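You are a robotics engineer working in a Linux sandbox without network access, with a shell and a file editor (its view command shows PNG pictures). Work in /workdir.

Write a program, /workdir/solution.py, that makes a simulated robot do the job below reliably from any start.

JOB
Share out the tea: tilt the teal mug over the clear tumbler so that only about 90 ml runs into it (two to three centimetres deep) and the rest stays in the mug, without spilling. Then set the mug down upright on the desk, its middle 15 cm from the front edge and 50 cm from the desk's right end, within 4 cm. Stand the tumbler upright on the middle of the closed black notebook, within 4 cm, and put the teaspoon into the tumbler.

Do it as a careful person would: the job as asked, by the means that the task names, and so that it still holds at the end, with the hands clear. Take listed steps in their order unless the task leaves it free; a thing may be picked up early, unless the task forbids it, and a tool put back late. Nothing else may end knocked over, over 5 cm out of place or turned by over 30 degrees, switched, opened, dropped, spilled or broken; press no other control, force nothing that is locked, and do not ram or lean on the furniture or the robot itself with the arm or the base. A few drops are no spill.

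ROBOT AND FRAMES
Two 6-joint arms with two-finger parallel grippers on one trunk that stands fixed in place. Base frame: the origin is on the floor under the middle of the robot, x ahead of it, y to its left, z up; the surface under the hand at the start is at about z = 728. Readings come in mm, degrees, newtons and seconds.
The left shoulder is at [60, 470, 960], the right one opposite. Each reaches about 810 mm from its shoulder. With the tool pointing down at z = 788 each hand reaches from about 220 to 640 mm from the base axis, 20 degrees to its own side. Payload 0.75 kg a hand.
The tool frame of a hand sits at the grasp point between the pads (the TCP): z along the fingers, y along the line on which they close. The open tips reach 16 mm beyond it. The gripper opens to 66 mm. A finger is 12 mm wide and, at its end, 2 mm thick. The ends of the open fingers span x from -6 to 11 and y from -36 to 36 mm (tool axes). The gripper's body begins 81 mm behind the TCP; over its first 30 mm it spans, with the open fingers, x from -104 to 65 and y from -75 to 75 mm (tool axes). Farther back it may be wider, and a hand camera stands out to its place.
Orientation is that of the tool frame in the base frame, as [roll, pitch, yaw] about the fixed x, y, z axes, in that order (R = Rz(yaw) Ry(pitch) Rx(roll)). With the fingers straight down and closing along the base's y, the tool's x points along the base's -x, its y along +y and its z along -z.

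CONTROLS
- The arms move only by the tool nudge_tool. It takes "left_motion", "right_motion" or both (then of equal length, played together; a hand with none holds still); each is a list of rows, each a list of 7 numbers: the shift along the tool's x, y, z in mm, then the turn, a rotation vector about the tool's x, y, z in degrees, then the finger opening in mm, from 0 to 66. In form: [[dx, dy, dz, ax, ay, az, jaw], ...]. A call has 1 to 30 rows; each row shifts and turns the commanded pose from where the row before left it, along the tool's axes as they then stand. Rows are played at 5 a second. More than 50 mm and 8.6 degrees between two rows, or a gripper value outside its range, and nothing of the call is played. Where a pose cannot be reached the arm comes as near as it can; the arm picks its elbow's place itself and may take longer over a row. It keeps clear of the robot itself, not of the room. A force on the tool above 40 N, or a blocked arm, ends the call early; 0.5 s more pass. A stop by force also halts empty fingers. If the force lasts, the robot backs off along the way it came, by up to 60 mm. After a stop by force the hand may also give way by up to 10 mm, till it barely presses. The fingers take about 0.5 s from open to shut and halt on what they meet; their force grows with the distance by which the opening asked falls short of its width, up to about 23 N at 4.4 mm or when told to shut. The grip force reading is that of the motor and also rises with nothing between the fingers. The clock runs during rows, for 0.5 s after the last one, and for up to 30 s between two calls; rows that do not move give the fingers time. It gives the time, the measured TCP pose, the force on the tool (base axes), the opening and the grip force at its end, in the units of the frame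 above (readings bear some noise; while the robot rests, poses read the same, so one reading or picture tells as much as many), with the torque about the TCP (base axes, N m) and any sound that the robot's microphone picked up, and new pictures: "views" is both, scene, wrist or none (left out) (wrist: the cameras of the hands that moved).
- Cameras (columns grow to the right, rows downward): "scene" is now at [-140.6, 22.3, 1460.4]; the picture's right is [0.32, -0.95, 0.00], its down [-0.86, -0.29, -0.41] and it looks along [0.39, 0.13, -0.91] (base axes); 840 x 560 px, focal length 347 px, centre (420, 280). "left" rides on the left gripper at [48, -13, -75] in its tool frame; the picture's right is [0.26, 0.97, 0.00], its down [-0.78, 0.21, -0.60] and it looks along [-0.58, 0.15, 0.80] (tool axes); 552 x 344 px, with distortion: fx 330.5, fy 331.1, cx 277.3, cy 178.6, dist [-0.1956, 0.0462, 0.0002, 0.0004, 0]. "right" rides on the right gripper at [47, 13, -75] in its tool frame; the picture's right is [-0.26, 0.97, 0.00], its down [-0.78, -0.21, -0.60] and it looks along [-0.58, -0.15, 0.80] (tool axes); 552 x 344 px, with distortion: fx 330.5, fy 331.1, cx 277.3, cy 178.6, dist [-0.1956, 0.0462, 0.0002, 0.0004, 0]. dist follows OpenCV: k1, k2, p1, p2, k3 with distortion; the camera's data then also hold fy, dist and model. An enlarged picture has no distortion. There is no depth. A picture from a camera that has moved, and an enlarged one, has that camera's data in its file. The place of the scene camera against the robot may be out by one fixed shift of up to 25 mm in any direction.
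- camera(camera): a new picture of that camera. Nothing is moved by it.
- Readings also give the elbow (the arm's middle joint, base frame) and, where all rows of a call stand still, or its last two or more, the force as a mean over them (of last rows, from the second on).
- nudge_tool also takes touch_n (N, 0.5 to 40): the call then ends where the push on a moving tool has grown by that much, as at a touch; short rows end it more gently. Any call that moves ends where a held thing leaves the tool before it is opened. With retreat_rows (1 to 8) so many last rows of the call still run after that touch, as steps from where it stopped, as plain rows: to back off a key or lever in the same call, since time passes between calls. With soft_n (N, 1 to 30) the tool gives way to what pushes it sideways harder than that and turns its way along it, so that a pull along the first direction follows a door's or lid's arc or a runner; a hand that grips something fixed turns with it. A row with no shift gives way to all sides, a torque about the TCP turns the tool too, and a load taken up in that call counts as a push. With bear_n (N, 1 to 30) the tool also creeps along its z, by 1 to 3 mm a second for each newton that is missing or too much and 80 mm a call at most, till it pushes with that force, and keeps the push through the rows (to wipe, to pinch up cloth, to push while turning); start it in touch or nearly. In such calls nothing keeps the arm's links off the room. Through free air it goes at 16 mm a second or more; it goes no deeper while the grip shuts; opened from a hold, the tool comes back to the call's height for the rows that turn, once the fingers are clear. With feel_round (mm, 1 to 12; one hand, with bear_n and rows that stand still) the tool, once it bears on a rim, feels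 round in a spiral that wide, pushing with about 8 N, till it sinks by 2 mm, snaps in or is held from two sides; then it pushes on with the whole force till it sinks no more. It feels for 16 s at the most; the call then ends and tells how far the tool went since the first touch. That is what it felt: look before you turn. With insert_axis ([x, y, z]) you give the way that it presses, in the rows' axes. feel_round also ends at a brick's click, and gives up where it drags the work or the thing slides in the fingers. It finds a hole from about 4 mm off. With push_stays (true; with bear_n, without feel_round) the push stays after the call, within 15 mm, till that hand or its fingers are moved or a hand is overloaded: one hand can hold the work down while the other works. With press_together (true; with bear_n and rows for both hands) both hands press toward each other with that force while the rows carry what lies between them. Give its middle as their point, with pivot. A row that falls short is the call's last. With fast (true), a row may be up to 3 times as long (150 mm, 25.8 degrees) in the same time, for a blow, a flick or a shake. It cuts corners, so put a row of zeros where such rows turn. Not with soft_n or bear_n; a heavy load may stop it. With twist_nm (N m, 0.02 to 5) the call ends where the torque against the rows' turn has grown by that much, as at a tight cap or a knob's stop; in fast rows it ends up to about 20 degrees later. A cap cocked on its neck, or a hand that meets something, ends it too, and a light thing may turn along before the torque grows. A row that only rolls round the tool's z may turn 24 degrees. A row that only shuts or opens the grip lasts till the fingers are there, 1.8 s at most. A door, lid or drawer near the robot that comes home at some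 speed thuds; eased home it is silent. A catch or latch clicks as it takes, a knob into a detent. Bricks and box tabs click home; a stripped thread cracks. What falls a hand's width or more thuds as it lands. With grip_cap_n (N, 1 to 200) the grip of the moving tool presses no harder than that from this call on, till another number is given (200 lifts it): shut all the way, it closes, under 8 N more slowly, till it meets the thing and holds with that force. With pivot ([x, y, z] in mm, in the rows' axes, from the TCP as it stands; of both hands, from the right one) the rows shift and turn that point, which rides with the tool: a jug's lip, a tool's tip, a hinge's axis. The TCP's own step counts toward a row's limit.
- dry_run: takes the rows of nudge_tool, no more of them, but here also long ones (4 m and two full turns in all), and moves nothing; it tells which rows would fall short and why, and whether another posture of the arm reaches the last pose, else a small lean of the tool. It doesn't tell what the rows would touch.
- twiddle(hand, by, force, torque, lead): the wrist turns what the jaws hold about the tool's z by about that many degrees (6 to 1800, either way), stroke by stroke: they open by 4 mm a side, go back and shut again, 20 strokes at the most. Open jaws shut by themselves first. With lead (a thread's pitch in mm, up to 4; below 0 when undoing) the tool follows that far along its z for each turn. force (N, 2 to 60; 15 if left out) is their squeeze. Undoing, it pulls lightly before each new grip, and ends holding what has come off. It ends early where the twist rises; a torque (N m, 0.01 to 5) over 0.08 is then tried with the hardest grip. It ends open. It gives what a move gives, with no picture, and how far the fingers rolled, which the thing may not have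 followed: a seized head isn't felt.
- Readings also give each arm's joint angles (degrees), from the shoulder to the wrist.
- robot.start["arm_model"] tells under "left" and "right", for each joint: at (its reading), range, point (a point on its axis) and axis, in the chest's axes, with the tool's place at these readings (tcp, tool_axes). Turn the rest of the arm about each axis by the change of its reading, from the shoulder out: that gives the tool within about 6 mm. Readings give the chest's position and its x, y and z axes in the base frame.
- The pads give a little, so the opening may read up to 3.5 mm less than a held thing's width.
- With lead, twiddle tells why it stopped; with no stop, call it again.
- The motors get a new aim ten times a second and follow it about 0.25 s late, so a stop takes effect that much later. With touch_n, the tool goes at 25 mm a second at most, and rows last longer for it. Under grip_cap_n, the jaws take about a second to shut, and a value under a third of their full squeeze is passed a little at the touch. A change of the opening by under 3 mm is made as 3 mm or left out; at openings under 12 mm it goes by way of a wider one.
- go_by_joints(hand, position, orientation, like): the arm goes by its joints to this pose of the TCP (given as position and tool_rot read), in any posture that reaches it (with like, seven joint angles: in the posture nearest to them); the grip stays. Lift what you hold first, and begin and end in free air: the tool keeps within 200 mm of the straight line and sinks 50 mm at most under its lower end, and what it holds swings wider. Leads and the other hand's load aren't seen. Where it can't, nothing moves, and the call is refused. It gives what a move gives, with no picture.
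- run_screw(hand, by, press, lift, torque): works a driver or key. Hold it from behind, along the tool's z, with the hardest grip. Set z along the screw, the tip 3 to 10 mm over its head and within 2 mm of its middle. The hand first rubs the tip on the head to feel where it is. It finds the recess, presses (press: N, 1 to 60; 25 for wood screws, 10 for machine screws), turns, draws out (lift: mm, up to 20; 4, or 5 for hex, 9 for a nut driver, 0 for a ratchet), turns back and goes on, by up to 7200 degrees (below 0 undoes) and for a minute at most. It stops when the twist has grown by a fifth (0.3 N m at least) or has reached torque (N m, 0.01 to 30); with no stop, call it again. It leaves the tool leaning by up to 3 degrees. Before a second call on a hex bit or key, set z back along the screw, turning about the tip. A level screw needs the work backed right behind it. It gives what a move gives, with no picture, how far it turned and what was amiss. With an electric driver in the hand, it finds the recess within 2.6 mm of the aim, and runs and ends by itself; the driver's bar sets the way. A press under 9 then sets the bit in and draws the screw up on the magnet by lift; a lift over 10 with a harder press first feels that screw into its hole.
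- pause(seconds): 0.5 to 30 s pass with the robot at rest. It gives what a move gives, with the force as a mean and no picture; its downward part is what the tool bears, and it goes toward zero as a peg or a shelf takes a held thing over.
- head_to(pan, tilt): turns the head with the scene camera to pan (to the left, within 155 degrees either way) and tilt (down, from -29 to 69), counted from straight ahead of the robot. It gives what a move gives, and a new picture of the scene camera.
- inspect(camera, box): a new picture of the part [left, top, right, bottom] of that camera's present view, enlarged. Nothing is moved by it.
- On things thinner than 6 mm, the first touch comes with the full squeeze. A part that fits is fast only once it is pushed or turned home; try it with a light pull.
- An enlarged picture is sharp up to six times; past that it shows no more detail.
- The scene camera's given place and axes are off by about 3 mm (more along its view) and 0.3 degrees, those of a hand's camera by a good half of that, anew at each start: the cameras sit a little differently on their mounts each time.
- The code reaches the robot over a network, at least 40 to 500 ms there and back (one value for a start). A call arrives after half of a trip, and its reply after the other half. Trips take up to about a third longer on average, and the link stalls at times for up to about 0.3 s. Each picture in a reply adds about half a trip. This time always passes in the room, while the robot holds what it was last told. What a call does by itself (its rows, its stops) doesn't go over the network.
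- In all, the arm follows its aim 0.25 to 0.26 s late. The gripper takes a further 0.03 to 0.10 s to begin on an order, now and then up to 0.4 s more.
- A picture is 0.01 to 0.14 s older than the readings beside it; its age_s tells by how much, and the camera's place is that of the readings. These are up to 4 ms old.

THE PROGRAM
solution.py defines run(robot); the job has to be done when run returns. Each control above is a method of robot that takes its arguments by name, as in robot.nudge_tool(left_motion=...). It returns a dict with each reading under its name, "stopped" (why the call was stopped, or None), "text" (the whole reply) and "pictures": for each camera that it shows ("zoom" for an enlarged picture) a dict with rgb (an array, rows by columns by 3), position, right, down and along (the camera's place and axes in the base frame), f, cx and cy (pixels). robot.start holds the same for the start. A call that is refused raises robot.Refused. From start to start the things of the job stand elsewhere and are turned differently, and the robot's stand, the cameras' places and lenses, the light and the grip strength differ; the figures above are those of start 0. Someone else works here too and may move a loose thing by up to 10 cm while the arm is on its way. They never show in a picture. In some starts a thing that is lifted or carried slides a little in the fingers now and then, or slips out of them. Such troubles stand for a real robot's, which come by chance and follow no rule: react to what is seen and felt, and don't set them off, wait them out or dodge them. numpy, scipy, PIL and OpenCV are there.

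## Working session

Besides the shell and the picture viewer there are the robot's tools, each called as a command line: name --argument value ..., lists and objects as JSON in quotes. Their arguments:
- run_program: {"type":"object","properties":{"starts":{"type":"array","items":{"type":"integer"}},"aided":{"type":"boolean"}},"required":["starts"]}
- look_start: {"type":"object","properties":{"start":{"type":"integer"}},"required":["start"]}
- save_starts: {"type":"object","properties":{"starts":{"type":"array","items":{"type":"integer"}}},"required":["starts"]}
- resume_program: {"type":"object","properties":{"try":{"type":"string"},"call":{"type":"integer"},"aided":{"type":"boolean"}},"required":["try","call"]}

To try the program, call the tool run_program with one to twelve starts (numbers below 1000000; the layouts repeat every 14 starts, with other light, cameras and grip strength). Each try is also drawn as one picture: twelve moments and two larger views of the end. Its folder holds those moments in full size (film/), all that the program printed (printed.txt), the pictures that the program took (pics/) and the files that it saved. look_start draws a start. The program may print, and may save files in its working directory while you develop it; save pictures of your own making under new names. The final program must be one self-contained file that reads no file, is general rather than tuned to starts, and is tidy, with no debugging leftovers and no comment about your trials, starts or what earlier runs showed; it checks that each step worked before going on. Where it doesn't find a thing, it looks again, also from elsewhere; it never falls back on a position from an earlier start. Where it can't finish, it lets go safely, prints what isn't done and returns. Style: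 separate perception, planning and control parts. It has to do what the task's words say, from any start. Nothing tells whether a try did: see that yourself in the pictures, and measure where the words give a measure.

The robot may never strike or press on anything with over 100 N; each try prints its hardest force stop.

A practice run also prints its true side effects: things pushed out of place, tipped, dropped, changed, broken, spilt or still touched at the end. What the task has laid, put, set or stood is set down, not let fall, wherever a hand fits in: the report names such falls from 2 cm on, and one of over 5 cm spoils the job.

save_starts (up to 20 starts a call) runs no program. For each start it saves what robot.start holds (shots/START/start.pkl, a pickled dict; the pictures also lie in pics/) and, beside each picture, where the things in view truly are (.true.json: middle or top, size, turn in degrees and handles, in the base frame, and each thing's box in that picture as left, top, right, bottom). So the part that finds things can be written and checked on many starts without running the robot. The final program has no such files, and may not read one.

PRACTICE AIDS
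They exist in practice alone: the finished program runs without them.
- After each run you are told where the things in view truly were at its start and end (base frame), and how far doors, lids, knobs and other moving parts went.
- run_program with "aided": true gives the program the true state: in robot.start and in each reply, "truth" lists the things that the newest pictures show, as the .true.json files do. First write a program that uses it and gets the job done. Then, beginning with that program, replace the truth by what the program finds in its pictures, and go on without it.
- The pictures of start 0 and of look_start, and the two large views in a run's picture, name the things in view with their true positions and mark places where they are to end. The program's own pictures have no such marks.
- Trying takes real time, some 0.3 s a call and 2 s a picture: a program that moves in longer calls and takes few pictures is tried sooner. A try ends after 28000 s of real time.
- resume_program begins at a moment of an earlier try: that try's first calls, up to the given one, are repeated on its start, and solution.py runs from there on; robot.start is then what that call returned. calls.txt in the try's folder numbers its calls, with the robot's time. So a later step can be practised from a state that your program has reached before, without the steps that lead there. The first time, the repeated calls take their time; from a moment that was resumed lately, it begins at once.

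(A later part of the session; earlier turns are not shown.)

run_program --starts '[40008,40009,40010,40011,40012,40013,40014]'

```text
start 40008: the program ran to its end; ended at 285 s after 150 calls; force stops 0; side effects: none; picture: runs/036_start40008/film.png
truly, at the start (base frame, mm): mug middle [359.0, -246.0, 775.0], turned 139.0 degrees; tumbler middle [323.0, -74.0, 774.0], turned -174.0 degrees; notebook middle [357.0, 96.0, 734.0], turned 108.0 degrees; teaspoon middle [411.0, 294.0, 735.0], turned -71.0 degrees; altgr key middle [530.0, 74.0, 736.0], slid to -0.0 (shut 0.0, open 2.0); menu key middle [531.0, 50.0, 736.0], slid to -0.0 (shut 0.0, open 2.0); right ctrl key middle [531.0, 27.0, 736.0], slid to -0.0 (shut 0.0, open 2.0); left key middle [532.0, 1.0, 736.0], slid to -0.0 (shut 0.0, open 2.0); space bar middle [529.0, 143.0, 736.0], slid to -0.0 (shut 0.0, open 2.0); slash key middle [549.0, 64.0, 738.0], slid to -0.0 (shut 0.0, open 2.0); point key middle [549.0, 82.0, 738.0], slid to -0.0 (shut 0.0, open 2.0); down key middle [532.0, -16.0, 736.0], slid to -0.0 (shut 0.0, open 2.0); right shift key middle [550.0, 36.0, 738.0], slid to -0.0 (shut 0.0, open 2.0); comma key middle [549.0, 100.0, 738.0], slid to -0.0 (shut 0.0, open 2.0); m key middle [548.0, 117.0, 738.0], slid to -0.0 (shut 0.0, open 2.0); right key middle [533.0, -34.0, 736.0], slid to -0.0 (shut 0.0, open 2.0)
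truly, at the end (base frame, mm): mug middle [351.0, -274.0, 775.0], turned -155.0 degrees; tumbler middle [348.0, 84.0, 787.0], turned 178.0 degrees; desk front top [335.0, -100.0, 728.0], turned -90.0 degrees; notebook middle [357.0, 96.0, 734.0], turned 108.0 degrees; teaspoon middle [338.0, 75.0, 808.0], turned 53.0 degrees; microfibre cloth middle [379.0, 694.0, 731.0], its own corners [[213.0, 864.0, 731.0], [211.0, 540.0, 732.0], [534.0, 532.0, 731.0], [536.0, 855.0, 733.0]], 100% lying open; condenser microphone middle [550.0, -530.0, 738.0], turned 87.0 degrees; headphone volume knob middle [668.0, -490.0, 849.0], turned to 0.0 degrees (shut 0.0, open 270.0); wireless mouse middle [595.0, -338.0, 752.0], turned -104.0 degrees; main volume knob middle [673.0, -461.0, 842.0], turned to 45.0 degrees (shut 0.0, open 270.0); mouse pad middle [580.0, -346.0, 729.0], turned -98.0 degrees; right mouse button middle [620.0, -360.0, 762.0], slid to -0.0 (shut 0.0, open 1.0)
truly, parts that move: altgr key slides from 0 (shut) to 2 (open) mm: -0 at the start, -0 to -0 on the way, -0 at the end; menu key slides from 0 (shut) to 2 (open) mm: -0 at the start, -0 to -0 on the way, -0 at the end; right ctrl key slides from 0 (shut) to 2 (open) mm: -0 at the start, -0 to -0 on the way, -0 at the end; left key slides from 0 (shut) to 2 (open) mm: -0 at the start, -0 to -0 on the way, -0 at the end; space bar slides from 0 (shut) to 2 (open) mm: -0 at the start, -0 to -0 on the way, -0 at the end; slash key slides from 0 (shut) to 2 (open) mm: -0 at the start, -0 to -0 on the way, -0 at the end; point key slides from 0 (shut) to 2 (open) mm: -0 at the start, -0 to -0 on the way, -0 at the end; down key slides from 0 (shut) to 2 (open) mm: -0 at the start, -0 to -0 on the way,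 -0 at the end
The tumbler holds 85 ml.
The job is done.

start 40009: the program ran to its end; ended at 280 s after 153 calls; force stops 0; side effects: none; picture: runs/036_start40009/film.png
truly, at the start (base frame, mm): mug middle [297.0, -190.0, 775.0], turned 62.0 degrees; tumbler middle [305.0, -33.0, 774.0], turned -82.0 degrees; desk front top [335.0, -100.0, 728.0], turned -90.0 degrees; notebook middle [385.0, 107.0, 734.0], turned -90.0 degrees; teaspoon middle [311.0, 321.0, 735.0], turned 77.0 degrees; memory card middle [496.0, -168.0, 729.0], turned -78.0 degrees; monitor power button middle [671.0, -215.0, 868.0], slid to -0.0 (shut 0.0, open 2.0); usb stick middle [579.0, -172.0, 732.0], turned -105.0 degrees; keypad zero key middle [533.0, -65.0, 736.0], slid to -0.0 (shut 0.0, open 2.0); space bar middle [529.0, 143.0, 736.0], slid to -0.0 (shut 0.0, open 2.0); alt key middle [528.0, 213.0, 736.0], slid to -0.0 (shut 0.0, open 2.0); altgr key middle [530.0, 74.0, 736.0], slid to -0.0 (shut 0.0, open 2.0); opt key middle [527.0, 235.0, 736.0], slid to -0.0 (shut 0.0, open 2.0); b key middle [547.0, 152.0, 738.0], slid to -0.0 (shut 0.0, open 2.0); v key middle [547.0, 170.0, 738.0], slid to -0.0 (shut 0.0, open 2.0); n key middle [548.0, 135.0, 738.0], slid to -0.0 (shut 0.0, open 2.0)
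truly, at the end (base frame, mm): mug middle [355.0, -271.0, 775.0], turned 167.0 degrees; tumbler middle [379.0, 105.0, 787.0], turned -81.0 degrees; desk front top [335.0, -100.0, 728.0], turned -90.0 degrees; notebook middle [385.0, 107.0, 734.0], turned -90.0 degrees; teaspoon middle [371.0, 95.0, 809.0], turned 58.0 degrees; microfibre cloth middle [379.0, 694.0, 731.0], its own corners [[213.0, 864.0, 731.0], [211.0, 540.0, 732.0], [534.0, 532.0, 731.0], [536.0, 855.0, 733.0]], 100% lying open; condenser microphone middle [550.0, -530.0, 738.0], turned 87.0 degrees; headphone volume knob middle [668.0, -490.0, 849.0], turned to 0.0 degrees (shut 0.0, open 270.0); wireless mouse middle [595.0, -338.0, 752.0], turned -104.0 degrees; main volume knob middle [673.0, -461.0, 842.0], turned to 45.0 degrees (shut 0.0, open 270.0); mouse pad middle [580.0, -346.0, 729.0], turned -98.0 degrees; right mouse button middle [620.0, -360.0, 762.0], slid to -0.0 (shut 0.0, open 1.0); headphone plug middle [678.0, -492.0, 822.0], turned -100.0 degrees; monitor mix knob middle [686.0, -392.0, 848.0], turned to 135.0 degrees (shut 0.0, open 270.0)
truly, parts that move: monitor power button slides from 0 (shut) to 2 (open) mm: -0 at the start, -0 to -0 on the way, -0 at the end; keypad zero key slides from 0 (shut) to 2 (open) mm: -0 at the start, -0 to -0 on the way, -0 at the end; space bar slides from 0 (shut) to 2 (open) mm: -0 at the start, -0 to -0 on the way, -0 at the end; alt key slides from 0 (shut) to 2 (open) mm: -0 at the start, -0 to -0 on the way, -0 at the end; altgr key slides from 0 (shut) to 2 (open) mm: -0 at the start, -0 to -0 on the way, -0 at the end; opt key slides from 0 (shut) to 2 (open) mm: -0 at the start, -0 to -0 on the way, -0 at the end; b key slides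 from 0 (shut) to 2 (open) mm: -0 at the start, -0 to -0 on the way, -0 at the end; v key slides from 0 (shut) to 2 (open) mm: -0 at the start, -0 to -0 on the way, -0 at the end
The tumbler holds 88 ml.
The job is done.

start 40010: the program ran to its end; ended at 324 s after 151 calls; force stops 0; side effects: none; picture: runs/036_start40010/film.png
truly, at the start (base frame, mm): mug middle [294.0, -145.0, 775.0], turned 61.0 degrees; tumbler middle [379.0, 14.0, 774.0], turned 138.0 degrees; desk front top [335.0, -50.0, 728.0], turned -90.0 degrees; notebook middle [323.0, 187.0, 734.0], turned 74.0 degrees; teaspoon middle [269.0, 402.0, 735.0], turned 129.0 degrees; memory card middle [496.0, -118.0, 729.0], turned -78.0 degrees; enter key middle [534.0, -59.0, 736.0], slid to -0.0 (shut 0.0, open 2.0); keypad point key middle [534.0, -42.0, 736.0], slid to -0.0 (shut 0.0, open 2.0); altgr key middle [530.0, 124.0, 736.0], slid to -0.0 (shut 0.0, open 2.0); space bar middle [529.0, 193.0, 736.0], slid to -0.0 (shut 0.0, open 2.0); menu key middle [531.0, 100.0, 736.0], slid to -0.0 (shut 0.0, open 2.0); keypad zero key middle [533.0, -15.0, 736.0], slid to -0.0 (shut 0.0, open 2.0); keypad equals key middle [553.0, -59.0, 738.0], slid to -0.0 (shut 0.0, open 2.0); right ctrl key middle [531.0, 77.0, 736.0], slid to -0.0 (shut 0.0, open 2.0); keypad three key middle [553.0, -41.0, 738.0], slid to -0.0 (shut 0.0, open 2.0); comma key middle [549.0, 150.0, 738.0], slid to -0.0 (shut 0.0, open 2.0)
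truly, at the end (base frame, mm): mug middle [357.0, -227.0, 775.0], turned -175.0 degrees; tumbler middle [326.0, 187.0, 787.0], turned 136.0 degrees; desk front top [335.0, -50.0, 728.0], turned -90.0 degrees; notebook middle [323.0, 187.0, 734.0], turned 74.0 degrees; teaspoon middle [313.0, 185.0, 808.0], turned 11.0 degrees; microfibre cloth middle [379.0, 744.0, 731.0], its own corners [[213.0, 914.0, 731.0], [211.0, 590.0, 732.0], [534.0, 582.0, 731.0], [536.0, 905.0, 733.0]], 100% lying open; condenser microphone middle [550.0, -480.0, 738.0], turned 87.0 degrees; headphone volume knob middle [668.0, -440.0, 849.0], turned to 0.0 degrees (shut 0.0, open 270.0); main volume knob middle [673.0, -411.0, 842.0], turned to 45.0 degrees (shut 0.0, open 270.0); headphone plug middle [678.0, -442.0, 822.0], turned -100.0 degrees; ctrl key middle [527.0, 308.0, 736.0], slid to -0.0 (shut 0.0, open 2.0)
truly, parts that move: enter key slides from 0 (shut) to 2 (open) mm: -0 at the start, -0 to -0 on the way, -0 at the end; keypad point key slides from 0 (shut) to 2 (open) mm: -0 at the start, -0 to -0 on the way, -0 at the end; altgr key slides from 0 (shut) to 2 (open) mm: -0 at the start, -0 to -0 on the way, -0 at the end; space bar slides from 0 (shut) to 2 (open) mm: -0 at the start, -0 to -0 on the way, -0 at the end; menu key slides from 0 (shut) to 2 (open) mm: -0 at the start, -0 to -0 on the way, -0 at the end; keypad zero key slides from 0 (shut) to 2 (open) mm: -0 at the start, -0 to -0 on the way, -0 at the end; keypad equals key slides from 0 (shut) to 2 (open) mm: -0 at the start, -0 to -0 on the way, -0 at the end; right ctrl key slides from 0 (shut) to 2 (open) mm: -0 at the start, -0 to -0 on the way, -0 at the end
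The tumbler holds 81 ml.
The job is done.

start 40011: the program ran to its end; ended at 328 s after 156 calls; force stops 0; side effects: none; picture: runs/036_start40011/film.png
truly, at the start (base frame, mm): mug middle [348.0, -197.0, 775.0], turned -139.0 degrees; tumbler middle [315.0, -60.0, 774.0], turned -8.0 degrees; desk front top [335.0, -100.0, 728.0], turned -90.0 degrees; notebook middle [391.0, 122.0, 734.0], turned -92.0 degrees; teaspoon middle [343.0, 312.0, 735.0], turned -136.0 degrees; memory card middle [496.0, -168.0, 729.0], turned -78.0 degrees; altgr key middle [530.0, 73.0, 736.0], slid to -0.0 (shut 0.0, open 2.0); space bar middle [529.0, 143.0, 736.0], slid to -0.0 (shut 0.0, open 2.0); enter key middle [534.0, -110.0, 736.0], slid to -0.0 (shut 0.0, open 2.0); menu key middle [531.0, 50.0, 736.0], slid to -0.0 (shut 0.0, open 2.0); monitor power button middle [671.0, -215.0, 868.0], slid to -0.0 (shut 0.0, open 2.0); keypad point key middle [534.0, -92.0, 736.0], slid to -0.0 (shut 0.0, open 2.0); right ctrl key middle [531.0, 27.0, 736.0], slid to -0.0 (shut 0.0, open 2.0); comma key middle [549.0, 99.0, 738.0], slid to -0.0 (shut 0.0, open 2.0); m key middle [548.0, 117.0, 738.0], slid to -0.0 (shut 0.0, open 2.0); point key middle [549.0, 82.0, 738.0], slid to -0.0 (shut 0.0, open 2.0)
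truly, at the end (base frame, mm): mug middle [360.0, -280.0, 775.0], turned -40.0 degrees; tumbler middle [392.0, 114.0, 787.0], turned -17.0 degrees; desk front top [335.0, -100.0, 728.0], turned -90.0 degrees; notebook middle [391.0, 122.0, 734.0], turned -92.0 degrees; teaspoon middle [386.0, 102.0, 808.0], turned 62.0 degrees; microfibre cloth middle [379.0, 694.0, 731.0], its own corners [[214.0, 864.0, 731.0], [212.0, 540.0, 732.0], [535.0, 532.0, 731.0], [537.0, 855.0, 733.0]], 100% lying open; condenser microphone middle [550.0, -530.0, 738.0], turned 87.0 degrees; headphone volume knob middle [668.0, -490.0, 849.0], turned to 0.0 degrees (shut 0.0, open 270.0); main volume knob middle [673.0, -461.0, 842.0], turned to 45.0 degrees (shut 0.0, open 270.0); wireless mouse middle [595.0, -338.0, 752.0], turned -104.0 degrees; mouse pad middle [580.0, -346.0, 729.0], turned -98.0 degrees; right mouse button middle [619.0, -360.0, 762.0], slid to -0.0 (shut 0.0, open 1.0); headphone plug middle [678.0, -492.0, 822.0], turned -100.0 degrees; monitor mix knob middle [686.0, -392.0, 848.0], turned to 135.0 degrees (shut 0.0, open 270.0)
truly, parts that move: altgr key slides from 0 (shut) to 2 (open) mm: -0 at the start, -0 to -0 on the way, -0 at the end; space bar slides from 0 (shut) to 2 (open) mm: -0 at the start, -0 to -0 on the way, -0 at the end; enter key slides from 0 (shut) to 2 (open) mm: -0 at the start, -0 to -0 on the way, -0 at the end; menu key slides from 0 (shut) to 2 (open) mm: -0 at the start, -0 to -0 on the way, -0 at the end; monitor power button slides from 0 (shut) to 2 (open) mm: -0 at the start, -0 to -0 on the way, -0 at the end; keypad point key slides from 0 (shut) to 2 (open) mm: -0 at the start, -0 to -0 on the way, -0 at the end; right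 ctrl key slides from 0 (shut) to 2 (open) mm: -0 at the start, -0 to -0 on the way, -0 at the end; comma key slides from 0 (shut) to 2 (open) mm: -0 at the start, -0 to -0 on the way, -0 at the end
The tumbler holds 92 ml.
The job is done.

start 40012: the program ran to its end; ended at 422 s after 207 calls; force stops 0; side effects: none; picture: runs/036_start40012/film.png
truly, at the start (base frame, mm): mug middle [378.0, -285.0, 775.0], turned -93.0 degrees; tumbler middle [289.0, -140.0, 774.0], turned -37.0 degrees; desk front top [335.0, -100.0, 728.0], turned -90.0 degrees; notebook middle [371.0, 76.0, 734.0], turned 149.0 degrees; teaspoon middle [320.0, 323.0, 735.0], turned -180.0 degrees; altgr key middle [530.0, 74.0, 736.0], slid to -0.0 (shut 0.0, open 2.0); menu key middle [531.0, 50.0, 736.0], slid to -0.0 (shut 0.0, open 2.0); space bar middle [529.0, 143.0, 736.0], slid to -0.0 (shut 0.0, open 2.0); right ctrl key middle [531.0, 27.0, 736.0], slid to -0.0 (shut 0.0, open 2.0); comma key middle [549.0, 100.0, 738.0], slid to -0.0 (shut 0.0, open 2.0); point key middle [549.0, 82.0, 738.0], slid to -0.0 (shut 0.0, open 2.0); m key middle [548.0, 117.0, 738.0], slid to -0.0 (shut 0.0, open 2.0); slash key middle [549.0, 64.0, 738.0], slid to -0.0 (shut 0.0, open 2.0); left key middle [532.0, 1.0, 736.0], slid to -0.0 (shut 0.0, open 2.0); n key middle [548.0, 135.0, 738.0], slid to -0.0 (shut 0.0, open 2.0); right shift key middle [550.0, 36.0, 738.0], slid to -0.0 (shut 0.0, open 2.0)
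truly, at the end (base frame, mm): mug middle [359.0, -283.0, 775.0], turned -8.0 degrees; tumbler middle [372.0, 75.0, 787.0], turned 175.0 degrees; desk front top [335.0, -100.0, 728.0], turned -90.0 degrees; notebook middle [371.0, 76.0, 734.0], turned 149.0 degrees; teaspoon middle [365.0, 64.0, 808.0], turned 53.0 degrees; microfibre cloth middle [379.0, 694.0, 731.0], its own corners [[213.0, 864.0, 731.0], [211.0, 540.0, 732.0], [534.0, 532.0, 731.0], [536.0, 855.0, 733.0]], 100% lying open; condenser microphone middle [550.0, -530.0, 738.0], turned 87.0 degrees; headphone volume knob middle [668.0, -490.0, 849.0], turned to 0.0 degrees (shut 0.0, open 270.0); wireless mouse middle [595.0, -338.0, 752.0], turned -104.0 degrees; main volume knob middle [673.0, -461.0, 842.0], turned to 45.0 degrees (shut 0.0, open 270.0); mouse pad middle [580.0, -346.0, 729.0], turned -98.0 degrees; right mouse button middle [620.0, -360.0, 762.0], slid to -0.0 (shut 0.0, open 1.0); headphone plug middle [678.0, -492.0, 822.0], turned -100.0 degrees; monitor mix knob middle [686.0, -392.0, 848.0], turned to 135.0 degrees (shut 0.0, open 270.0)
truly, parts that move: altgr key slides from 0 (shut) to 2 (open) mm: -0 at the start, -0 to -0 on the way, -0 at the end; menu key slides from 0 (shut) to 2 (open) mm: -0 at the start, -0 to -0 on the way, -0 at the end; space bar slides from 0 (shut) to 2 (open) mm: -0 at the start, -0 to -0 on the way, -0 at the end; right ctrl key slides from 0 (shut) to 2 (open) mm: -0 at the start, -0 to -0 on the way, -0 at the end; comma key slides from 0 (shut) to 2 (open) mm: -0 at the start, -0 to -0 on the way, -0 at the end; point key slides from 0 (shut) to 2 (open) mm: -0 at the start, -0 to -0 on the way, -0 at the end; m key slides from 0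 (shut) to 2 (open) mm: -0 at the start, -0 to -0 on the way, -0 at the end; slash key slides from 0 (shut) to 2 (open) mm: -0 at the start, -0 to -0 on the way, -0 at the end
The tumbler holds 91 ml.
The job is done.

start 40013: the program ran to its end; ended at 300 s after 151 calls; force stops 0; side effects: none; picture: runs/036_start40013/film.png
truly, at the start (base frame, mm): mug middle [431.0, -298.0, 775.0], turned 80.0 degrees; tumbler middle [395.0, -136.0, 774.0], turned 73.0 degrees; notebook middle [344.0, 60.0, 734.0], turned -81.0 degrees; teaspoon middle [392.0, 299.0, 735.0], turned -111.0 degrees
truly, at the end (base frame, mm): mug middle [398.0, -318.0, 775.0], turned -179.0 degrees; tumbler middle [350.0, 64.0, 787.0], turned -57.0 degrees; desk front top [385.0, -150.0, 728.0], turned -90.0 degrees; notebook middle [344.0, 60.0, 734.0], turned -81.0 degrees; teaspoon middle [338.0, 58.0, 808.0], turned 30.0 degrees; microfibre cloth middle [429.0, 644.0, 731.0], its own corners [[263.0, 814.0, 731.0], [261.0, 490.0, 732.0], [584.0, 482.0, 731.0], [586.0, 805.0, 733.0]], 100% lying open
truly, parts that move: right speaker power switch turns from -11 (shut) to 11 (open) degrees: -11 at the start, -11 to -11 on the way, -11 at the end; right mouse button slides from 0 (shut) to 1 (open) mm: -0 at the start, -0 to -0 on the way, -0 at the end; scroll wheel turns from 0 (shut) to 360 (open) degrees: 0 at the start, 0 to 0 on the way, 0 at the end; left mouse button slides from 0 (shut) to 1 (open) mm: -0 at the start, -0 to -0 on the way, -0 at the end; input two gain knob turns from 0 (shut) to 270 (open) degrees: 0 at the start, 0 to 0 on the way, 0 at the end; monitor mix knob turns from 0 (shut) to 270 (open) degrees: 135 at the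 start, 135 to 135 on the way, 135 at the end; input one gain knob turns from 0 (shut) to 270 (open) degrees: 0 at the start, 0 to 0 on the way, 0 at the end; enter key slides from 0 (shut) to 2 (open) mm: -0 at the start, -0 to -0 on the way, -0 at the end
The tumbler holds 92 ml.
The job is done.

start 40014: the program ran to its end; ended at 1681 s after 653 calls; force stops 0; side effects: none; picture: runs/036_start40014/film.png
truly, at the start (base frame, mm): mug middle [302.0, -214.0, 775.0], turned 112.0 degrees; tumbler middle [307.0, -40.0, 774.0], turned 133.0 degrees; desk front top [335.0, -100.0, 728.0], turned -90.0 degrees; notebook middle [383.0, 137.0, 734.0], turned -100.0 degrees; teaspoon middle [364.0, 315.0, 735.0], turned 103.0 degrees; monitor power button middle [671.0, -215.0, 868.0], slid to -0.0 (shut 0.0, open 2.0); memory card middle [496.0, -168.0, 729.0], turned -78.0 degrees; usb stick middle [579.0, -172.0, 732.0], turned -105.0 degrees; input one release tab middle [701.0, -310.0, 857.0], turned to -0.0 degrees (shut 0.0, open 30.0); wireless mouse middle [595.0, -338.0, 752.0], turned -104.0 degrees; keypad zero key middle [533.0, -66.0, 736.0], slid to -0.0 (shut 0.0, open 2.0); input two release tab middle [693.0, -352.0, 857.0], turned to -0.0 degrees (shut 0.0, open 30.0); input one gain knob middle [696.0, -331.0, 849.0], turned to 0.0 degrees (shut 0.0, open 270.0); right speaker power switch middle [669.0, -483.0, 1109.0], turned to -11.0 degrees (shut -11.0, open 11.0); left mouse button middle [627.0, -330.0, 762.0], slid to -0.0 (shut 0.0, open 1.0); input two gain knob middle [689.0, -373.0, 849.0], turned to 0.0 degrees (shut 0.0, open 270.0)
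truly, at the end (base frame, mm): mug middle [350.0, -271.0, 775.0], turned -167.0 degrees; tumbler middle [376.0, 136.0, 787.0], turned 135.0 degrees; desk front top [335.0, -100.0, 728.0], turned -90.0 degrees; notebook middle [383.0, 137.0, 734.0], turned -100.0 degrees; teaspoon middle [269.0, 70.0, 743.0], turned 31.0 degrees; microfibre cloth middle [379.0, 694.0, 731.0], its own corners [[214.0, 864.0, 731.0], [212.0, 540.0, 732.0], [535.0, 532.0, 731.0], [537.0, 855.0, 733.0]], 100% lying open; condenser microphone middle [567.0, -519.0, 739.0], turned 91.0 degrees; headphone volume knob middle [668.0, -490.0, 849.0], turned to 0.0 degrees (shut 0.0, open 270.0); wireless mouse middle [595.0, -338.0, 752.0], turned -104.0 degrees; main volume knob middle [673.0, -461.0, 842.0], turned to 45.0 degrees (shut 0.0, open 270.0); mouse pad middle [580.0, -346.0, 729.0], turned -98.0 degrees; right mouse button middle [619.0, -360.0, 762.0], slid to -0.0 (shut 0.0, open 1.0); headphone plug middle [678.0, -492.0, 822.0], turned -100.0 degrees; monitor mix knob middle [686.0, -392.0, 848.0], turned to 135.0 degrees (shut 0.0, open 270.0); input two gain knob middle [689.0, -373.0, 849.0], turned to 0.0 degrees (shut 0.0, open 270.0); input two release tab middle [693.0, -352.0, 857.0], turned to -0.0 degrees (shut 0.0, open 30.0)
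truly, parts that move: monitor power button slides from 0 (shut) to 2 (open) mm: -0 at the start, -0 to -0 on the way, -0 at the end; input one release tab turns from 0 (shut) to 30 (open) degrees: -0 at the start, -0 to -0 on the way, -0 at the end; keypad zero key slides from 0 (shut) to 2 (open) mm: -0 at the start, -0 to -0 on the way, -0 at the end; input two release tab turns from 0 (shut) to 30 (open) degrees: -0 at the start, -0 to -0 on the way, -0 at the end; input one gain knob turns from 0 (shut) to 270 (open) degrees: 0 at the start, 0 to 0 on the way, 0 at the end; right speaker power switch turns from -11 (shut) to 11 (open) degrees: -11 at the start, -11 to -11 on the way, -11 at the end; left mouse button slides from 0 (shut) to 1 (open) mm: -0 at the start, -0 to -0 on the way, -0 at the end; input two gain knob turns from 0 (shut) to 270 (open) degrees: 0 at the start, 0 to 0 on the way, 0 at the end
The tumbler holds 90 ml.
While putting the teaspoon into the tumbler: the teaspoon is not to be seen in the hand.
While putting the teaspoon into the tumbler: the teaspoon is not to be seen in the hand.
While putting the teaspoon into the tumbler: the teaspoon is not to be seen in the hand.
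While putting the teaspoon into the tumbler: the teaspoon is not to be seen in the hand.
While putting the teaspoon into the tumbler: no hand can move the teaspoon as it needs to.
While putting the teaspoon into the tumbler: the teaspoon is not where it was.
While putting the teaspoon into the tumbler: the teaspoon is not to be seen in the hand.
While putting the teaspoon into the tumbler: the teaspoon is not to be seen in the hand.
While putting the teaspoon into the tumbler: no hand can move the teaspoon as it needs to.
While putting the teaspoon into the tumbler: the teaspoon is not to be seen in the hand.
While putting the teaspoon into the tumbler: the teaspoon is not to be seen in the hand.
While putting the teaspoon into the tumbler: no hand can move the teaspoon as it needs to.
While putting the teaspoon into the tumbler: the teaspoon is not to be seen in the hand.
While putting the teaspoon into the tumbler: no hand can move the teaspoon as it needs to.
While putting the teaspoon into the tumbler: no hand can move the teaspoon as it needs to.
Not done: putting the teaspoon into the tumbler
```

View /workdir/runs/035_start40003/film.png

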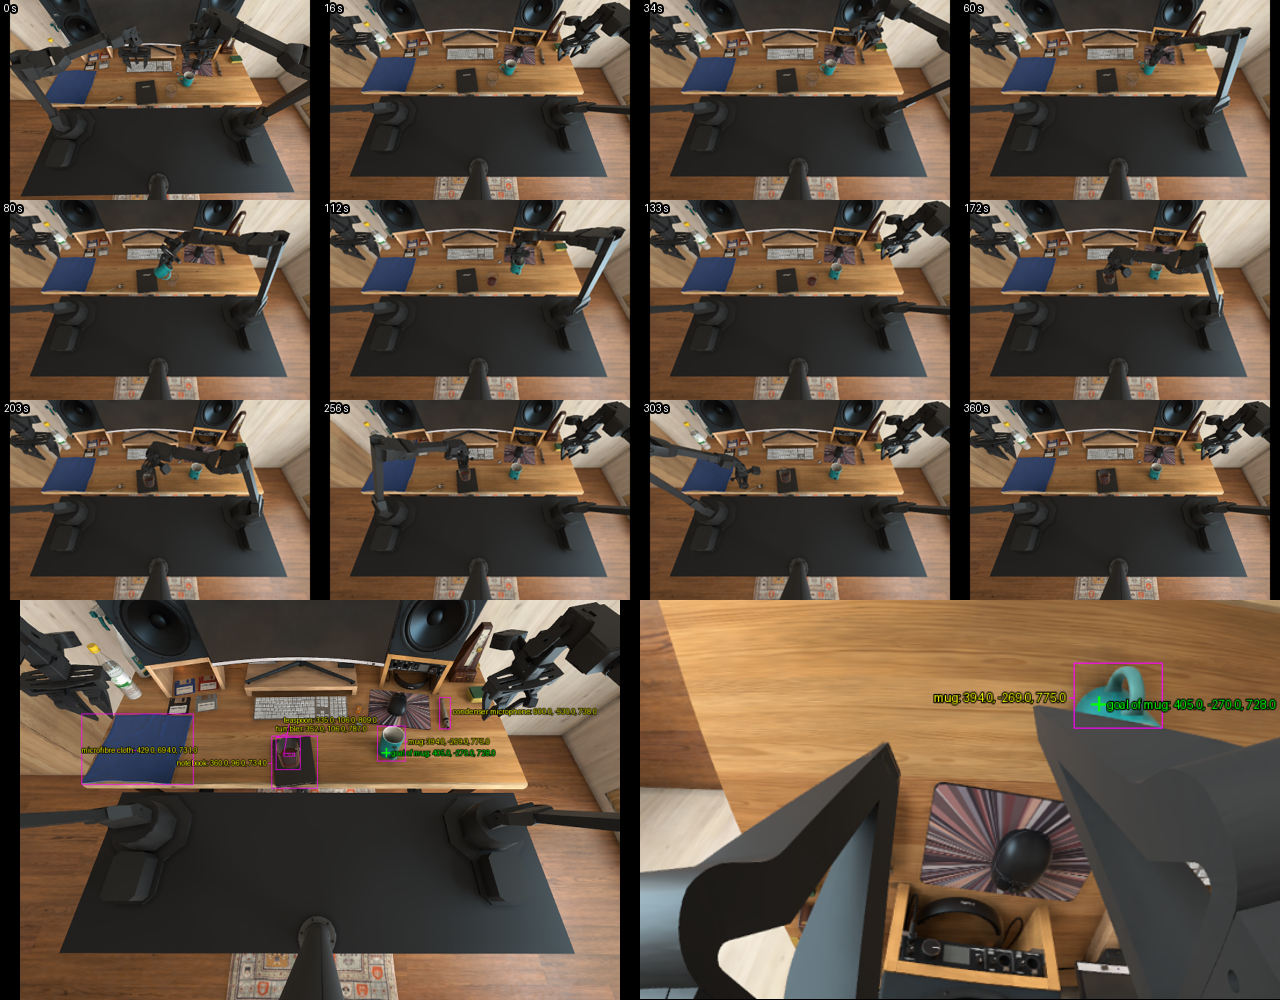

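```bash
cd /workdir/dev; cat show.py; ls ../runs/036_start40014/pics | grep png | awk -F_ '$1>100' | head -90 | tr '\n' ' '
```

```text
import sys
from dbg import *
run=sys.argv[1]; cols=int(sys.argv[2]); w=int(sys.argv[3])
ims=[]
for n in sys.argv[4:]:
    f=glob.glob(f'/workdir/runs/{run}/pics/{int(n):03d}_*.png')[0]; im=cv2.imread(f)
    im=cv2.resize(im,(w,int(im.shape[0]*w/im.shape[1])),interpolation=cv2.INTER_AREA); cv2.putText(im,n,(4,18),0,0.6,(0,255,255),2); ims.append(im)
grid(ims,cols,w=w)
105_zoom.png 140_zoom.png 141_zoom.png 142_zoom.png 143_zoom.png 144_zoom.png 146_zoom.png 149_left.png 151_left.png 166_zoom.png 167_zoom.png 175_zoom.png 176_zoom.png 177_zoom.png 178_zoom.png 179_zoom.png 180_zoom.png 181_zoom.png 183_zoom.png 187_right.png 189_right.png 204_zoom.png 205_zoom.png 231_zoom.png 232_zoom.png 233_zoom.png 234_zoom.png 235_zoom.png 237_left.png 241_right.png 243_zoom.png 247_right.png 249_right.png 265_zoom.png 266_zoom.png 291_zoom.png 292_zoom.png 293_zoom.png 294_zoom.png 295_zoom.png 296_zoom.png 297_zoom.png 298_zoom.png 302_right.png 304_right.png 317_zoom.png 318_zoom.png 340_zoom.png 341_zoom.png 342_zoom.png 343_zoom.png 344_zoom.png 345_zoom.png 346_zoom.png 348_zoom.png 351_right.png 354_right.png 368_zoom.png 369_zoom.png 391_zoom.png 392_zoom.png 393_zoom.png 394_zoom.png 395_zoom.png 397_left.png 399_zoom.png 401_zoom.png 402_zoom.png 403_zoom.png 404_zoom.png 405_zoom.png 406_zoom.png 407_zoom.png 408_zoom.png 410_right.png 412_right.png 416_zoom.png 417_zoom.png 418_zoom.png 419_zoom.png 420_zoom.png 421_zoom.png 422_zoom.png 425_right.png 427_right.png 444_zoom.png 445_zoom.png 469_zoom.png 470_zoom.png 471_zoom.png 
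```

View /workdir/runs/036_start40014/film.png

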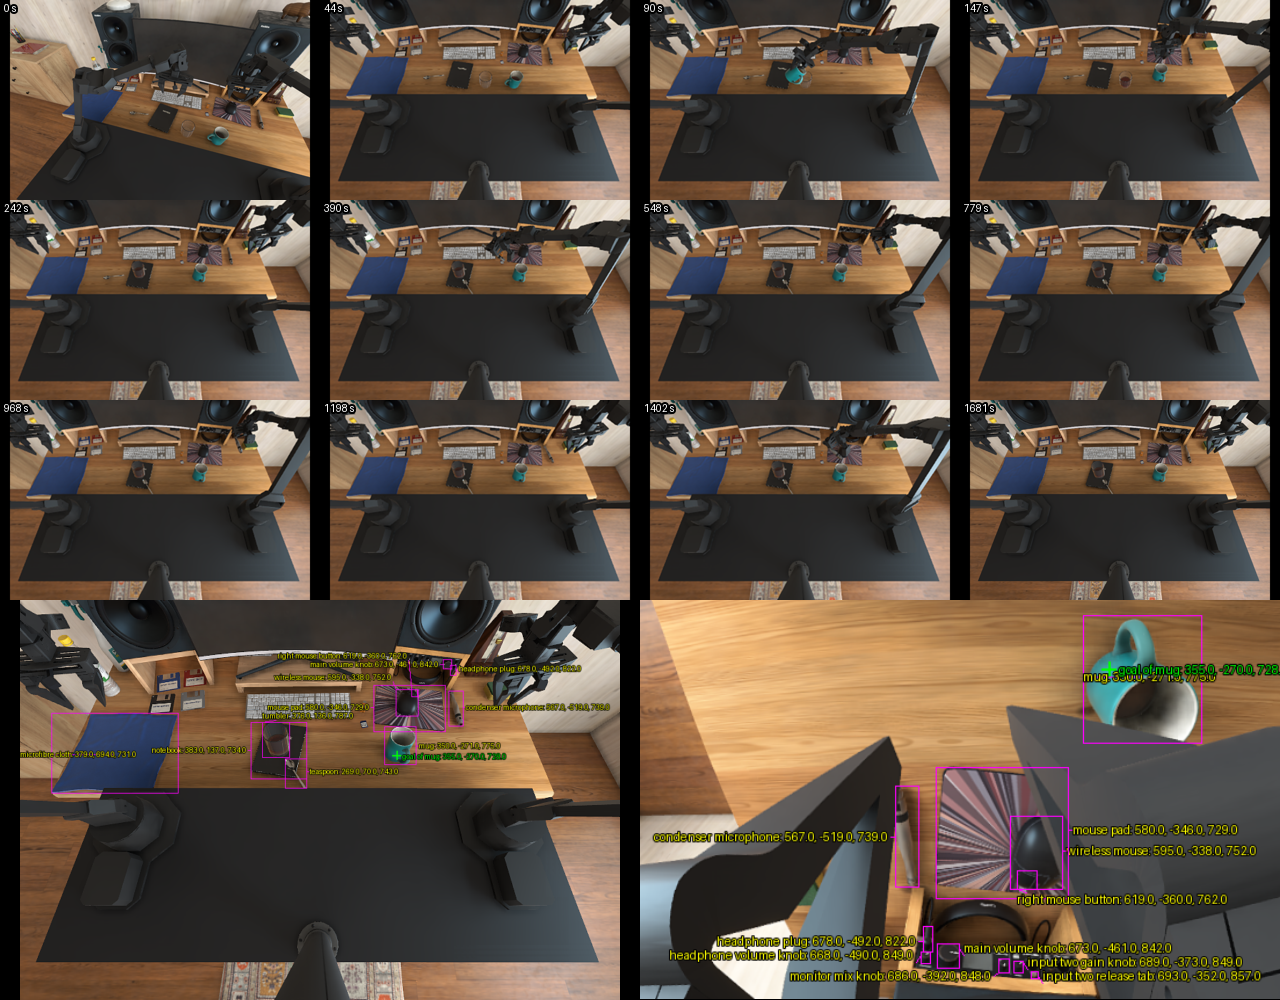

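```bash
cd /workdir/dev; python show.py 036_start40014 4 440 144 151 166 167 176 180 181 183 187 189 204 205; sed -n '150,178p' ../runs/036_start40014/calls.txt | tr '\n' ';'
```

```text
150 324.9 s inspect;151 331.6 s inspect;152 338.7 s nudge_tool;153 345.2 s nudge_tool;154 345.5 s camera;155 348.4 s nudge_tool;156 348.7 s camera;157 350.8 s nudge_tool;158 352.1 s nudge_tool;159 353.4 s nudge_tool;160 354.7 s nudge_tool;161 356.0 s nudge_tool;162 357.3 s nudge_tool;163 358.6 s nudge_tool;164 359.9 s nudge_tool;165 361.2 s nudge_tool;166 362.9 s nudge_tool;167 366.4 s nudge_tool;168 372.1 s nudge_tool;169 377.8 s nudge_tool;170 378.1 s inspect;171 382.9 s inspect;172 384.8 s nudge_tool;173 389.7 s nudge_tool;174 394.6 s nudge_tool;175 399.5 s nudge_tool;176 403.5 s nudge_tool;177 404.8 s nudge_tool;178 406.1 s nudge_tool;
```

View /tmp/a.png

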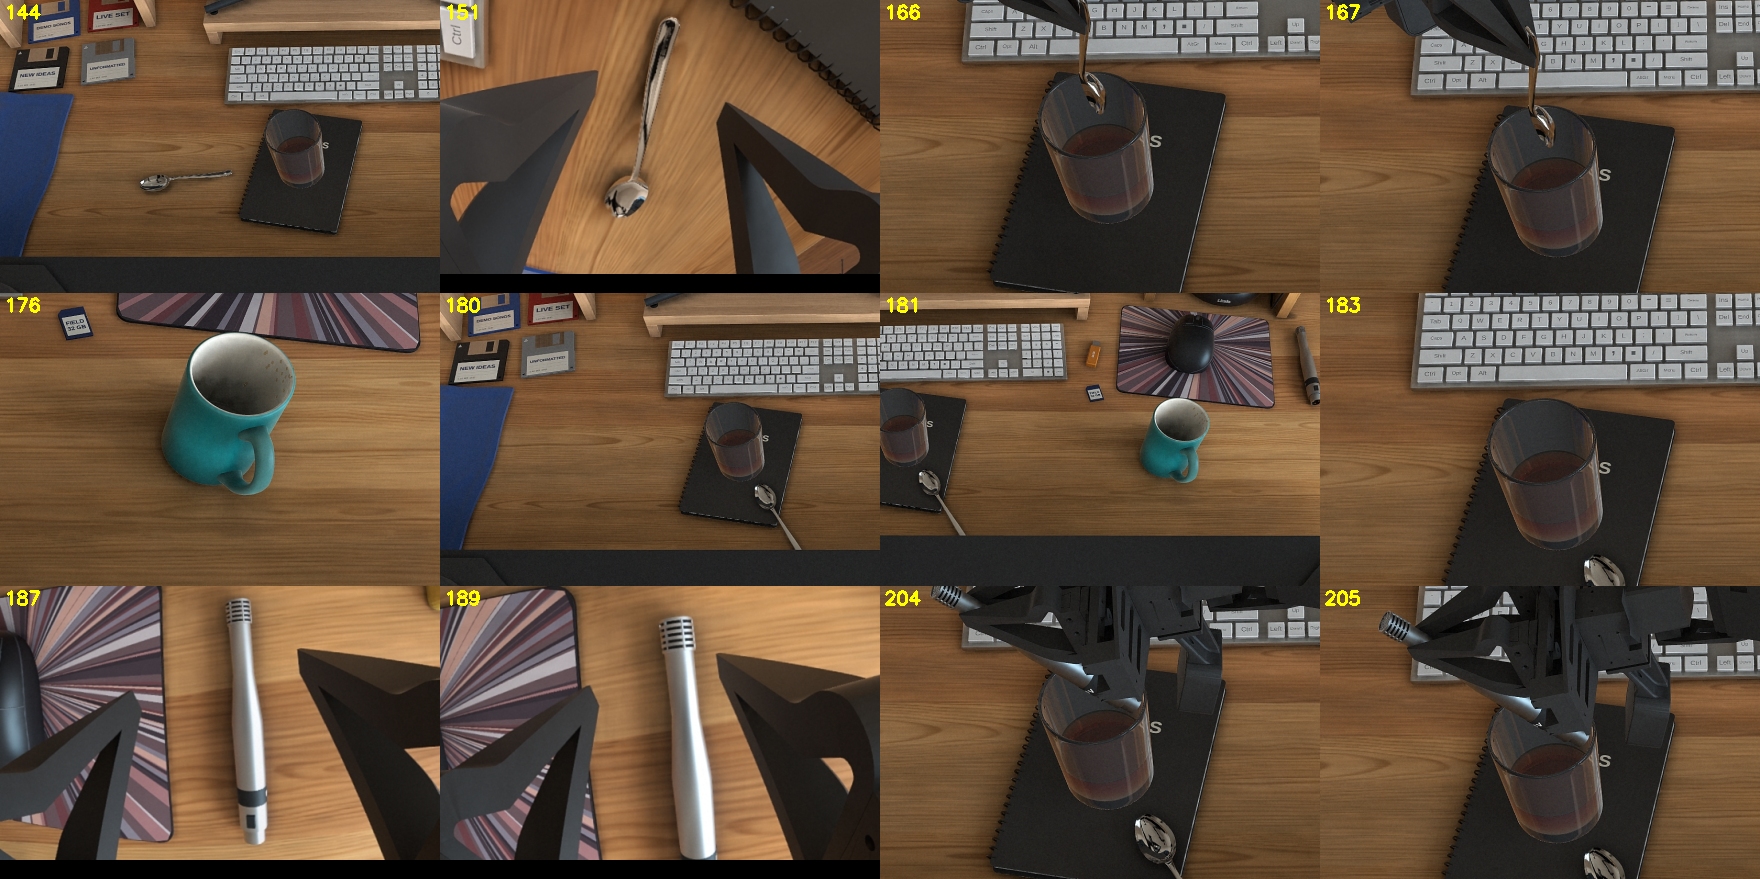

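```bash
cd /workdir/dev; cp ../solution.py good_v28.py; cp -r src src_v28; cp stub.py ../solution.py; cat stub.py; sed -n '176,186p' ../runs/036_start40014/calls.txt | tr '\n' ';'; python show.py 036_start40014 2 800 167 175
```

```text
import sys
sys.path.insert(0,'/workdir/dev')
from tracer import run
176 403.5 s nudge_tool;177 404.8 s nudge_tool;178 406.1 s nudge_tool;179 407.4 s nudge_tool;180 408.6 s nudge_tool;181 409.9 s nudge_tool;182 411.2 s nudge_tool;183 412.5 s nudge_tool;184 413.7 s nudge_tool;185 415.0 s nudge_tool;186 416.3 s nudge_tool;
```

View /tmp/a.png

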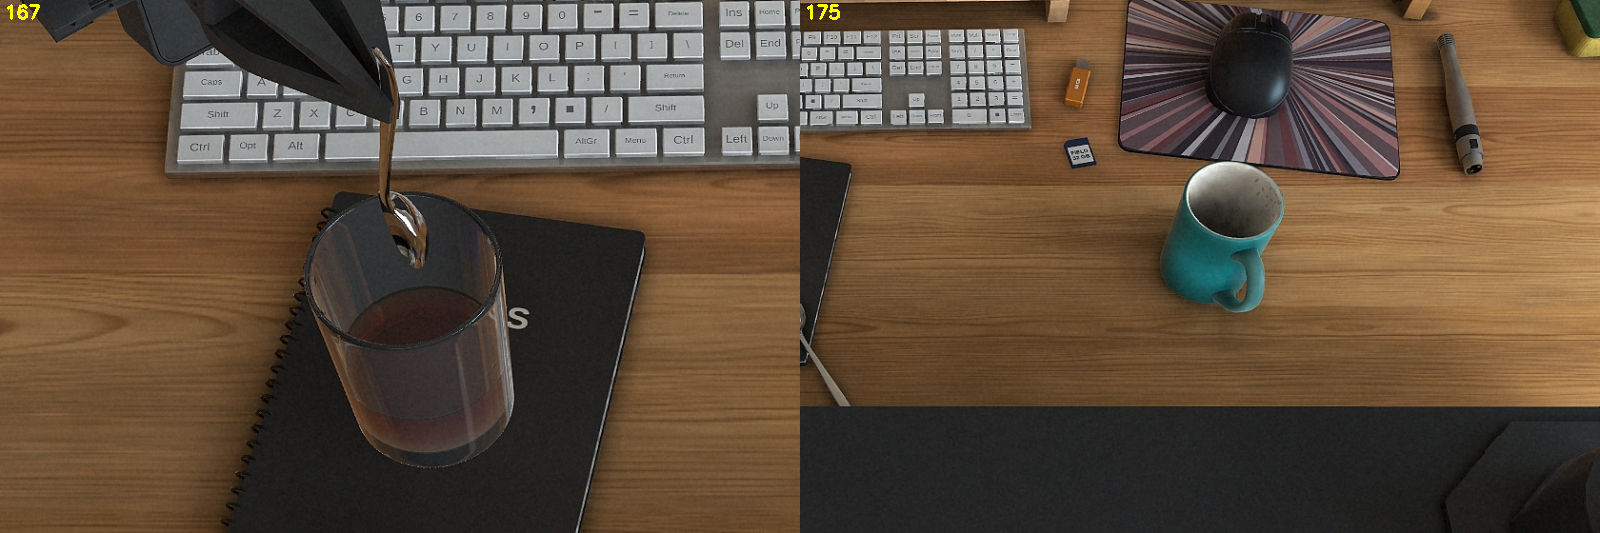

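```bash
cd /workdir/runs/036_start40014; head -3 calls.txt; sed -n '100,215p' calls.txt | awk '{printf "%s:%s:%s ",$1,$2,substr($4,1,3)}'; echo; cat pics/167_zoom.json; ls -l --time-style=full-iso pics | awk '{print $7,$9}' | grep -E " (1[4-8][0-9])_.*png" | head -30; ls film
```

```text
1 5.8 s nudge_tool
2 9.1 s nudge_tool
3 10.6 s head_to
100:206.2:nud 101:207.5:nud 102:208.8:nud 103:210.1:nud 104:211.3:nud 105:212.6:nud 106:213.9:nud 107:215.2:nud 108:216.5:nud 109:217.7:nud 110:219.4:nud 111:222.3:nud 112:228.4:nud 113:234.5:nud 114:234.9:ins 115:235.5:ins 116:236.2:ins 117:237.0:ins 118:241.6:ins 119:249.8:ins 120:258.8:nud 121:259.1:cam 122:262.8:nud 123:263.1:cam 124:265.3:nud 125:266.6:nud 126:267.9:nud 127:269.1:nud 128:270.4:nud 129:271.8:nud 130:273.2:nud 131:274.5:nud 132:275.8:nud 133:277.4:nud 134:280.9:nud 135:287.9:nud 136:288.2:ins 137:291.1:ins 138:294.0:nud 139:299.0:nud 140:300.7:nud 141:303.0:nud 142:304.6:nud 143:310.5:nud 144:310.9:ins 145:311.4:ins 146:312.1:ins 147:313.1:ins 148:316.1:ins 149:316.6:ins 150:324.9:ins 151:331.6:ins 152:338.7:nud 153:345.2:nud 154:345.5:cam 155:348.4:nud 156:348.7:cam 157:350.8:nud 158:352.1:nud 159:353.4:nud 160:354.7:nud 161:356.0:nud 162:357.3:nud 163:358.6:nud 164:359.9:nud 165:361.2:nud 166:362.9:nud 167:366.4:nud 168:372.1:nud 169:377.8:nud 170:378.1:ins 171:382.9:ins 172:384.8:nud 173:389.7:nud 174:394.6:nud 175:399.5:nud 176:403.5:nud 177:404.8:nud 178:406.1:nud 179:407.4:nud 180:408.6:nud 181:409.9:nud 182:411.2:nud 183:412.5:nud 184:413.7:nud 185:415.0:nud 186:416.3:nud 187:417.6:nud 188:418.9:nud 189:420.5:nud 190:423.4:nud 191:426.2:nud 192:432.8:nud 193:439.3:nud 194:439.7:ins 195:440.2:ins 196:441.0:ins 197:441.9:ins 198:445.9:ins 199:449.6:nud 200:449.9:cam 201:453.6:nud 202:464.4:nud 203:464.8:cam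 204:467.9:nud 205:477.1:ins 206:485.2:nud 207:491.7:nud 208:492.1:cam 209:495.2:nud 210:495.6:cam 211:497.6:nud 212:498.9:nud 213:500.2:nud 214:501.5:nud 215:502.7:nud 
{"position": [-137.4, -0.0, 1460.2], "right": [-0.0002, -1.0, 0.0], "down": [-0.9134, 0.0002, -0.407], "along": [0.407, -0.0001, -0.9134], "f": 2081.7, "cx": 787.5, "cy": 840.0, "age_s": 0.08}00:00:00.000000000 140_zoom.png
00:00:00.000000000 141_zoom.png
00:00:00.000000000 142_zoom.png
00:00:00.000000000 143_zoom.png
00:00:00.000000000 144_zoom.png
00:00:00.000000000 146_zoom.png
00:00:00.000000000 149_left.png
00:00:00.000000000 151_left.png
00:00:00.000000000 166_zoom.png
00:00:00.000000000 167_zoom.png
00:00:00.000000000 175_zoom.png
00:00:00.000000000 176_zoom.png
00:00:00.000000000 177_zoom.png
00:00:00.000000000 178_zoom.png
00:00:00.000000000 179_zoom.png
00:00:00.000000000 180_zoom.png
00:00:00.000000000 181_zoom.png
00:00:00.000000000 183_zoom.png
00:00:00.000000000 187_right.png
00:00:00.000000000 189_right.png
00_0s.png
01_44s.png
02_90s.png
03_147s.png
04_242s.png
05_390s.png
06_548s.png
07_779s.png
08_968s.png
09_1198s.png
10_1402s.png
11_1681s.png
```

```bash
cd /workdir; cat > solution.py <<'E'
import pickle
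def run(robot):
    s=robot.start; out=[s]
    print({k:s.get(k) for k in('clock','left_position','left_tool_rot','left_width','left_force')})
    out.append(robot.camera(camera='left')); out.append(robot.camera(camera='scene'))
    out.append(robot.inspect(camera='scene',box=[285,100,429,196]))
    for r in out[-2:-1]:
        for t in r.get('truth') or []:
            if t['name'] in('teaspoon','tumbler'): print(t)
    pickle.dump(out,open('o.pkl','wb'))
E
```

```text
(no output)
```

resume_program --try "036_start40014" --call 135 --aided true

```text
start 40014: the program ran to its end; ended at 290 s after 3 calls; force stops 0; side effects: spoon is still touched; picture: runs/037_start40014/film.png
truly, at the start (base frame, mm): mug middle [302.0, -214.0, 775.0], turned 112.0 degrees; tumbler middle [307.0, -40.0, 774.0], turned 133.0 degrees; desk front top [335.0, -100.0, 728.0], turned -90.0 degrees; notebook middle [383.0, 137.0, 734.0], turned -100.0 degrees; teaspoon middle [364.0, 315.0, 735.0], turned 103.0 degrees; monitor power button middle [671.0, -215.0, 868.0], slid to -0.0 (shut 0.0, open 2.0); memory card middle [496.0, -168.0, 729.0], turned -78.0 degrees; usb stick middle [579.0, -172.0, 732.0], turned -105.0 degrees; input one release tab middle [701.0, -310.0, 857.0], turned to -0.0 degrees (shut 0.0, open 30.0); wireless mouse middle [595.0, -338.0, 752.0], turned -104.0 degrees; keypad zero key middle [533.0, -66.0, 736.0], slid to -0.0 (shut 0.0, open 2.0); input two release tab middle [693.0, -352.0, 857.0], turned to -0.0 degrees (shut 0.0, open 30.0); input one gain knob middle [696.0, -331.0, 849.0], turned to 0.0 degrees (shut 0.0, open 270.0); right speaker power switch middle [669.0, -483.0, 1109.0], turned to -11.0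 degrees (shut -11.0, open 11.0); left mouse button middle [627.0, -330.0, 762.0], slid to -0.0 (shut 0.0, open 1.0); input two gain knob middle [689.0, -373.0, 849.0], turned to 0.0 degrees (shut 0.0, open 270.0)
truly, at the end (base frame, mm): mug middle [350.0, -271.0, 775.0], turned -167.0 degrees; tumbler middle [376.0, 135.0, 787.0], turned 135.0 degrees; desk front top [335.0, -100.0, 728.0], turned -90.0 degrees; notebook middle [383.0, 137.0, 734.0], turned -100.0 degrees; teaspoon middle [356.0, 125.0, 914.0], turned 14.0 degrees; space bar middle [529.0, 143.0, 736.0], slid to -0.0 (shut 0.0, open 2.0); altgr key middle [530.0, 73.0, 736.0], slid to -0.0 (shut 0.0, open 2.0); n key middle [548.0, 135.0, 738.0], slid to -0.0 (shut 0.0, open 2.0); m key middle [548.0, 117.0, 738.0], slid to -0.0 (shut 0.0, open 2.0); b key middle [547.0, 152.0, 738.0], slid to -0.0 (shut 0.0, open 2.0); alt key middle [528.0, 213.0, 736.0], slid to -0.0 (shut 0.0, open 2.0); menu key middle [531.0, 50.0, 736.0], slid to -0.0 (shut 0.0, open 2.0); comma key middle [549.0, 99.0, 738.0], slid to -0.0 (shut 0.0, open 2.0); v key middle [547.0, 170.0, 738.0], slid to -0.0 (shut 0.0, open 2.0); point key middle [549.0, 82.0, 738.0], slid to -0.0 (shut 0.0, open 2.0); c key middle [547.0, 187.0, 738.0], slid to -0.0 (shut 0.0, open 2.0)
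truly, parts that move: monitor power button slides from 0 (shut) to 2 (open) mm: -0 at the start, -0 to -0 on the way, -0 at the end; input one release tab turns from 0 (shut) to 30 (open) degrees: -0 at the start, -0 to -0 on the way, -0 at the end; keypad zero key slides from 0 (shut) to 2 (open) mm: -0 at the start, -0 to -0 on the way, -0 at the end; input two release tab turns from 0 (shut) to 30 (open) degrees: -0 at the start, -0 to -0 on the way, -0 at the end; input one gain knob turns from 0 (shut) to 270 (open) degrees: 0 at the start, 0 to 0 on the way, 0 at the end; right speaker power switch turns from -11 (shut) to 11 (open) degrees: -11 at the start, -11 to -11 on the way, -11 at the end; left mouse button slides from 0 (shut) to 1 (open) mm: -0 at the start, -0 to -0 on the way, -0 at the end; input two gain knob turns from 0 (shut) to 270 (open) degrees: 0 at the start, 0 to 0 on the way, 0 at the end
{'clock': 287.9, 'left_position': [364.8, 124.3, 958.0], 'left_tool_rot': [177.4, -75.4, -132.4], 'left_width': 1.4, 'left_force': [-14.2, 5.2, 2.4]}
{'name': 'tumbler', 'centre': [376.0, 135.0, 787.0], 'size': [80.0, 78.0, 92.0], 'yaw': 135.0, 'tilt': 0, 'foot_top_z': [741.0, 833.0]}
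{'name': 'teaspoon', 'centre': [356.0, 125.0, 914.0], 'size': [140.0, 29.0, 14.0], 'yaw': 14.0, 'tilt': 95, 'foot_top_z': [843.0, 986.0], 'handles': [[352.0, 123.0, 933.0]]}
```

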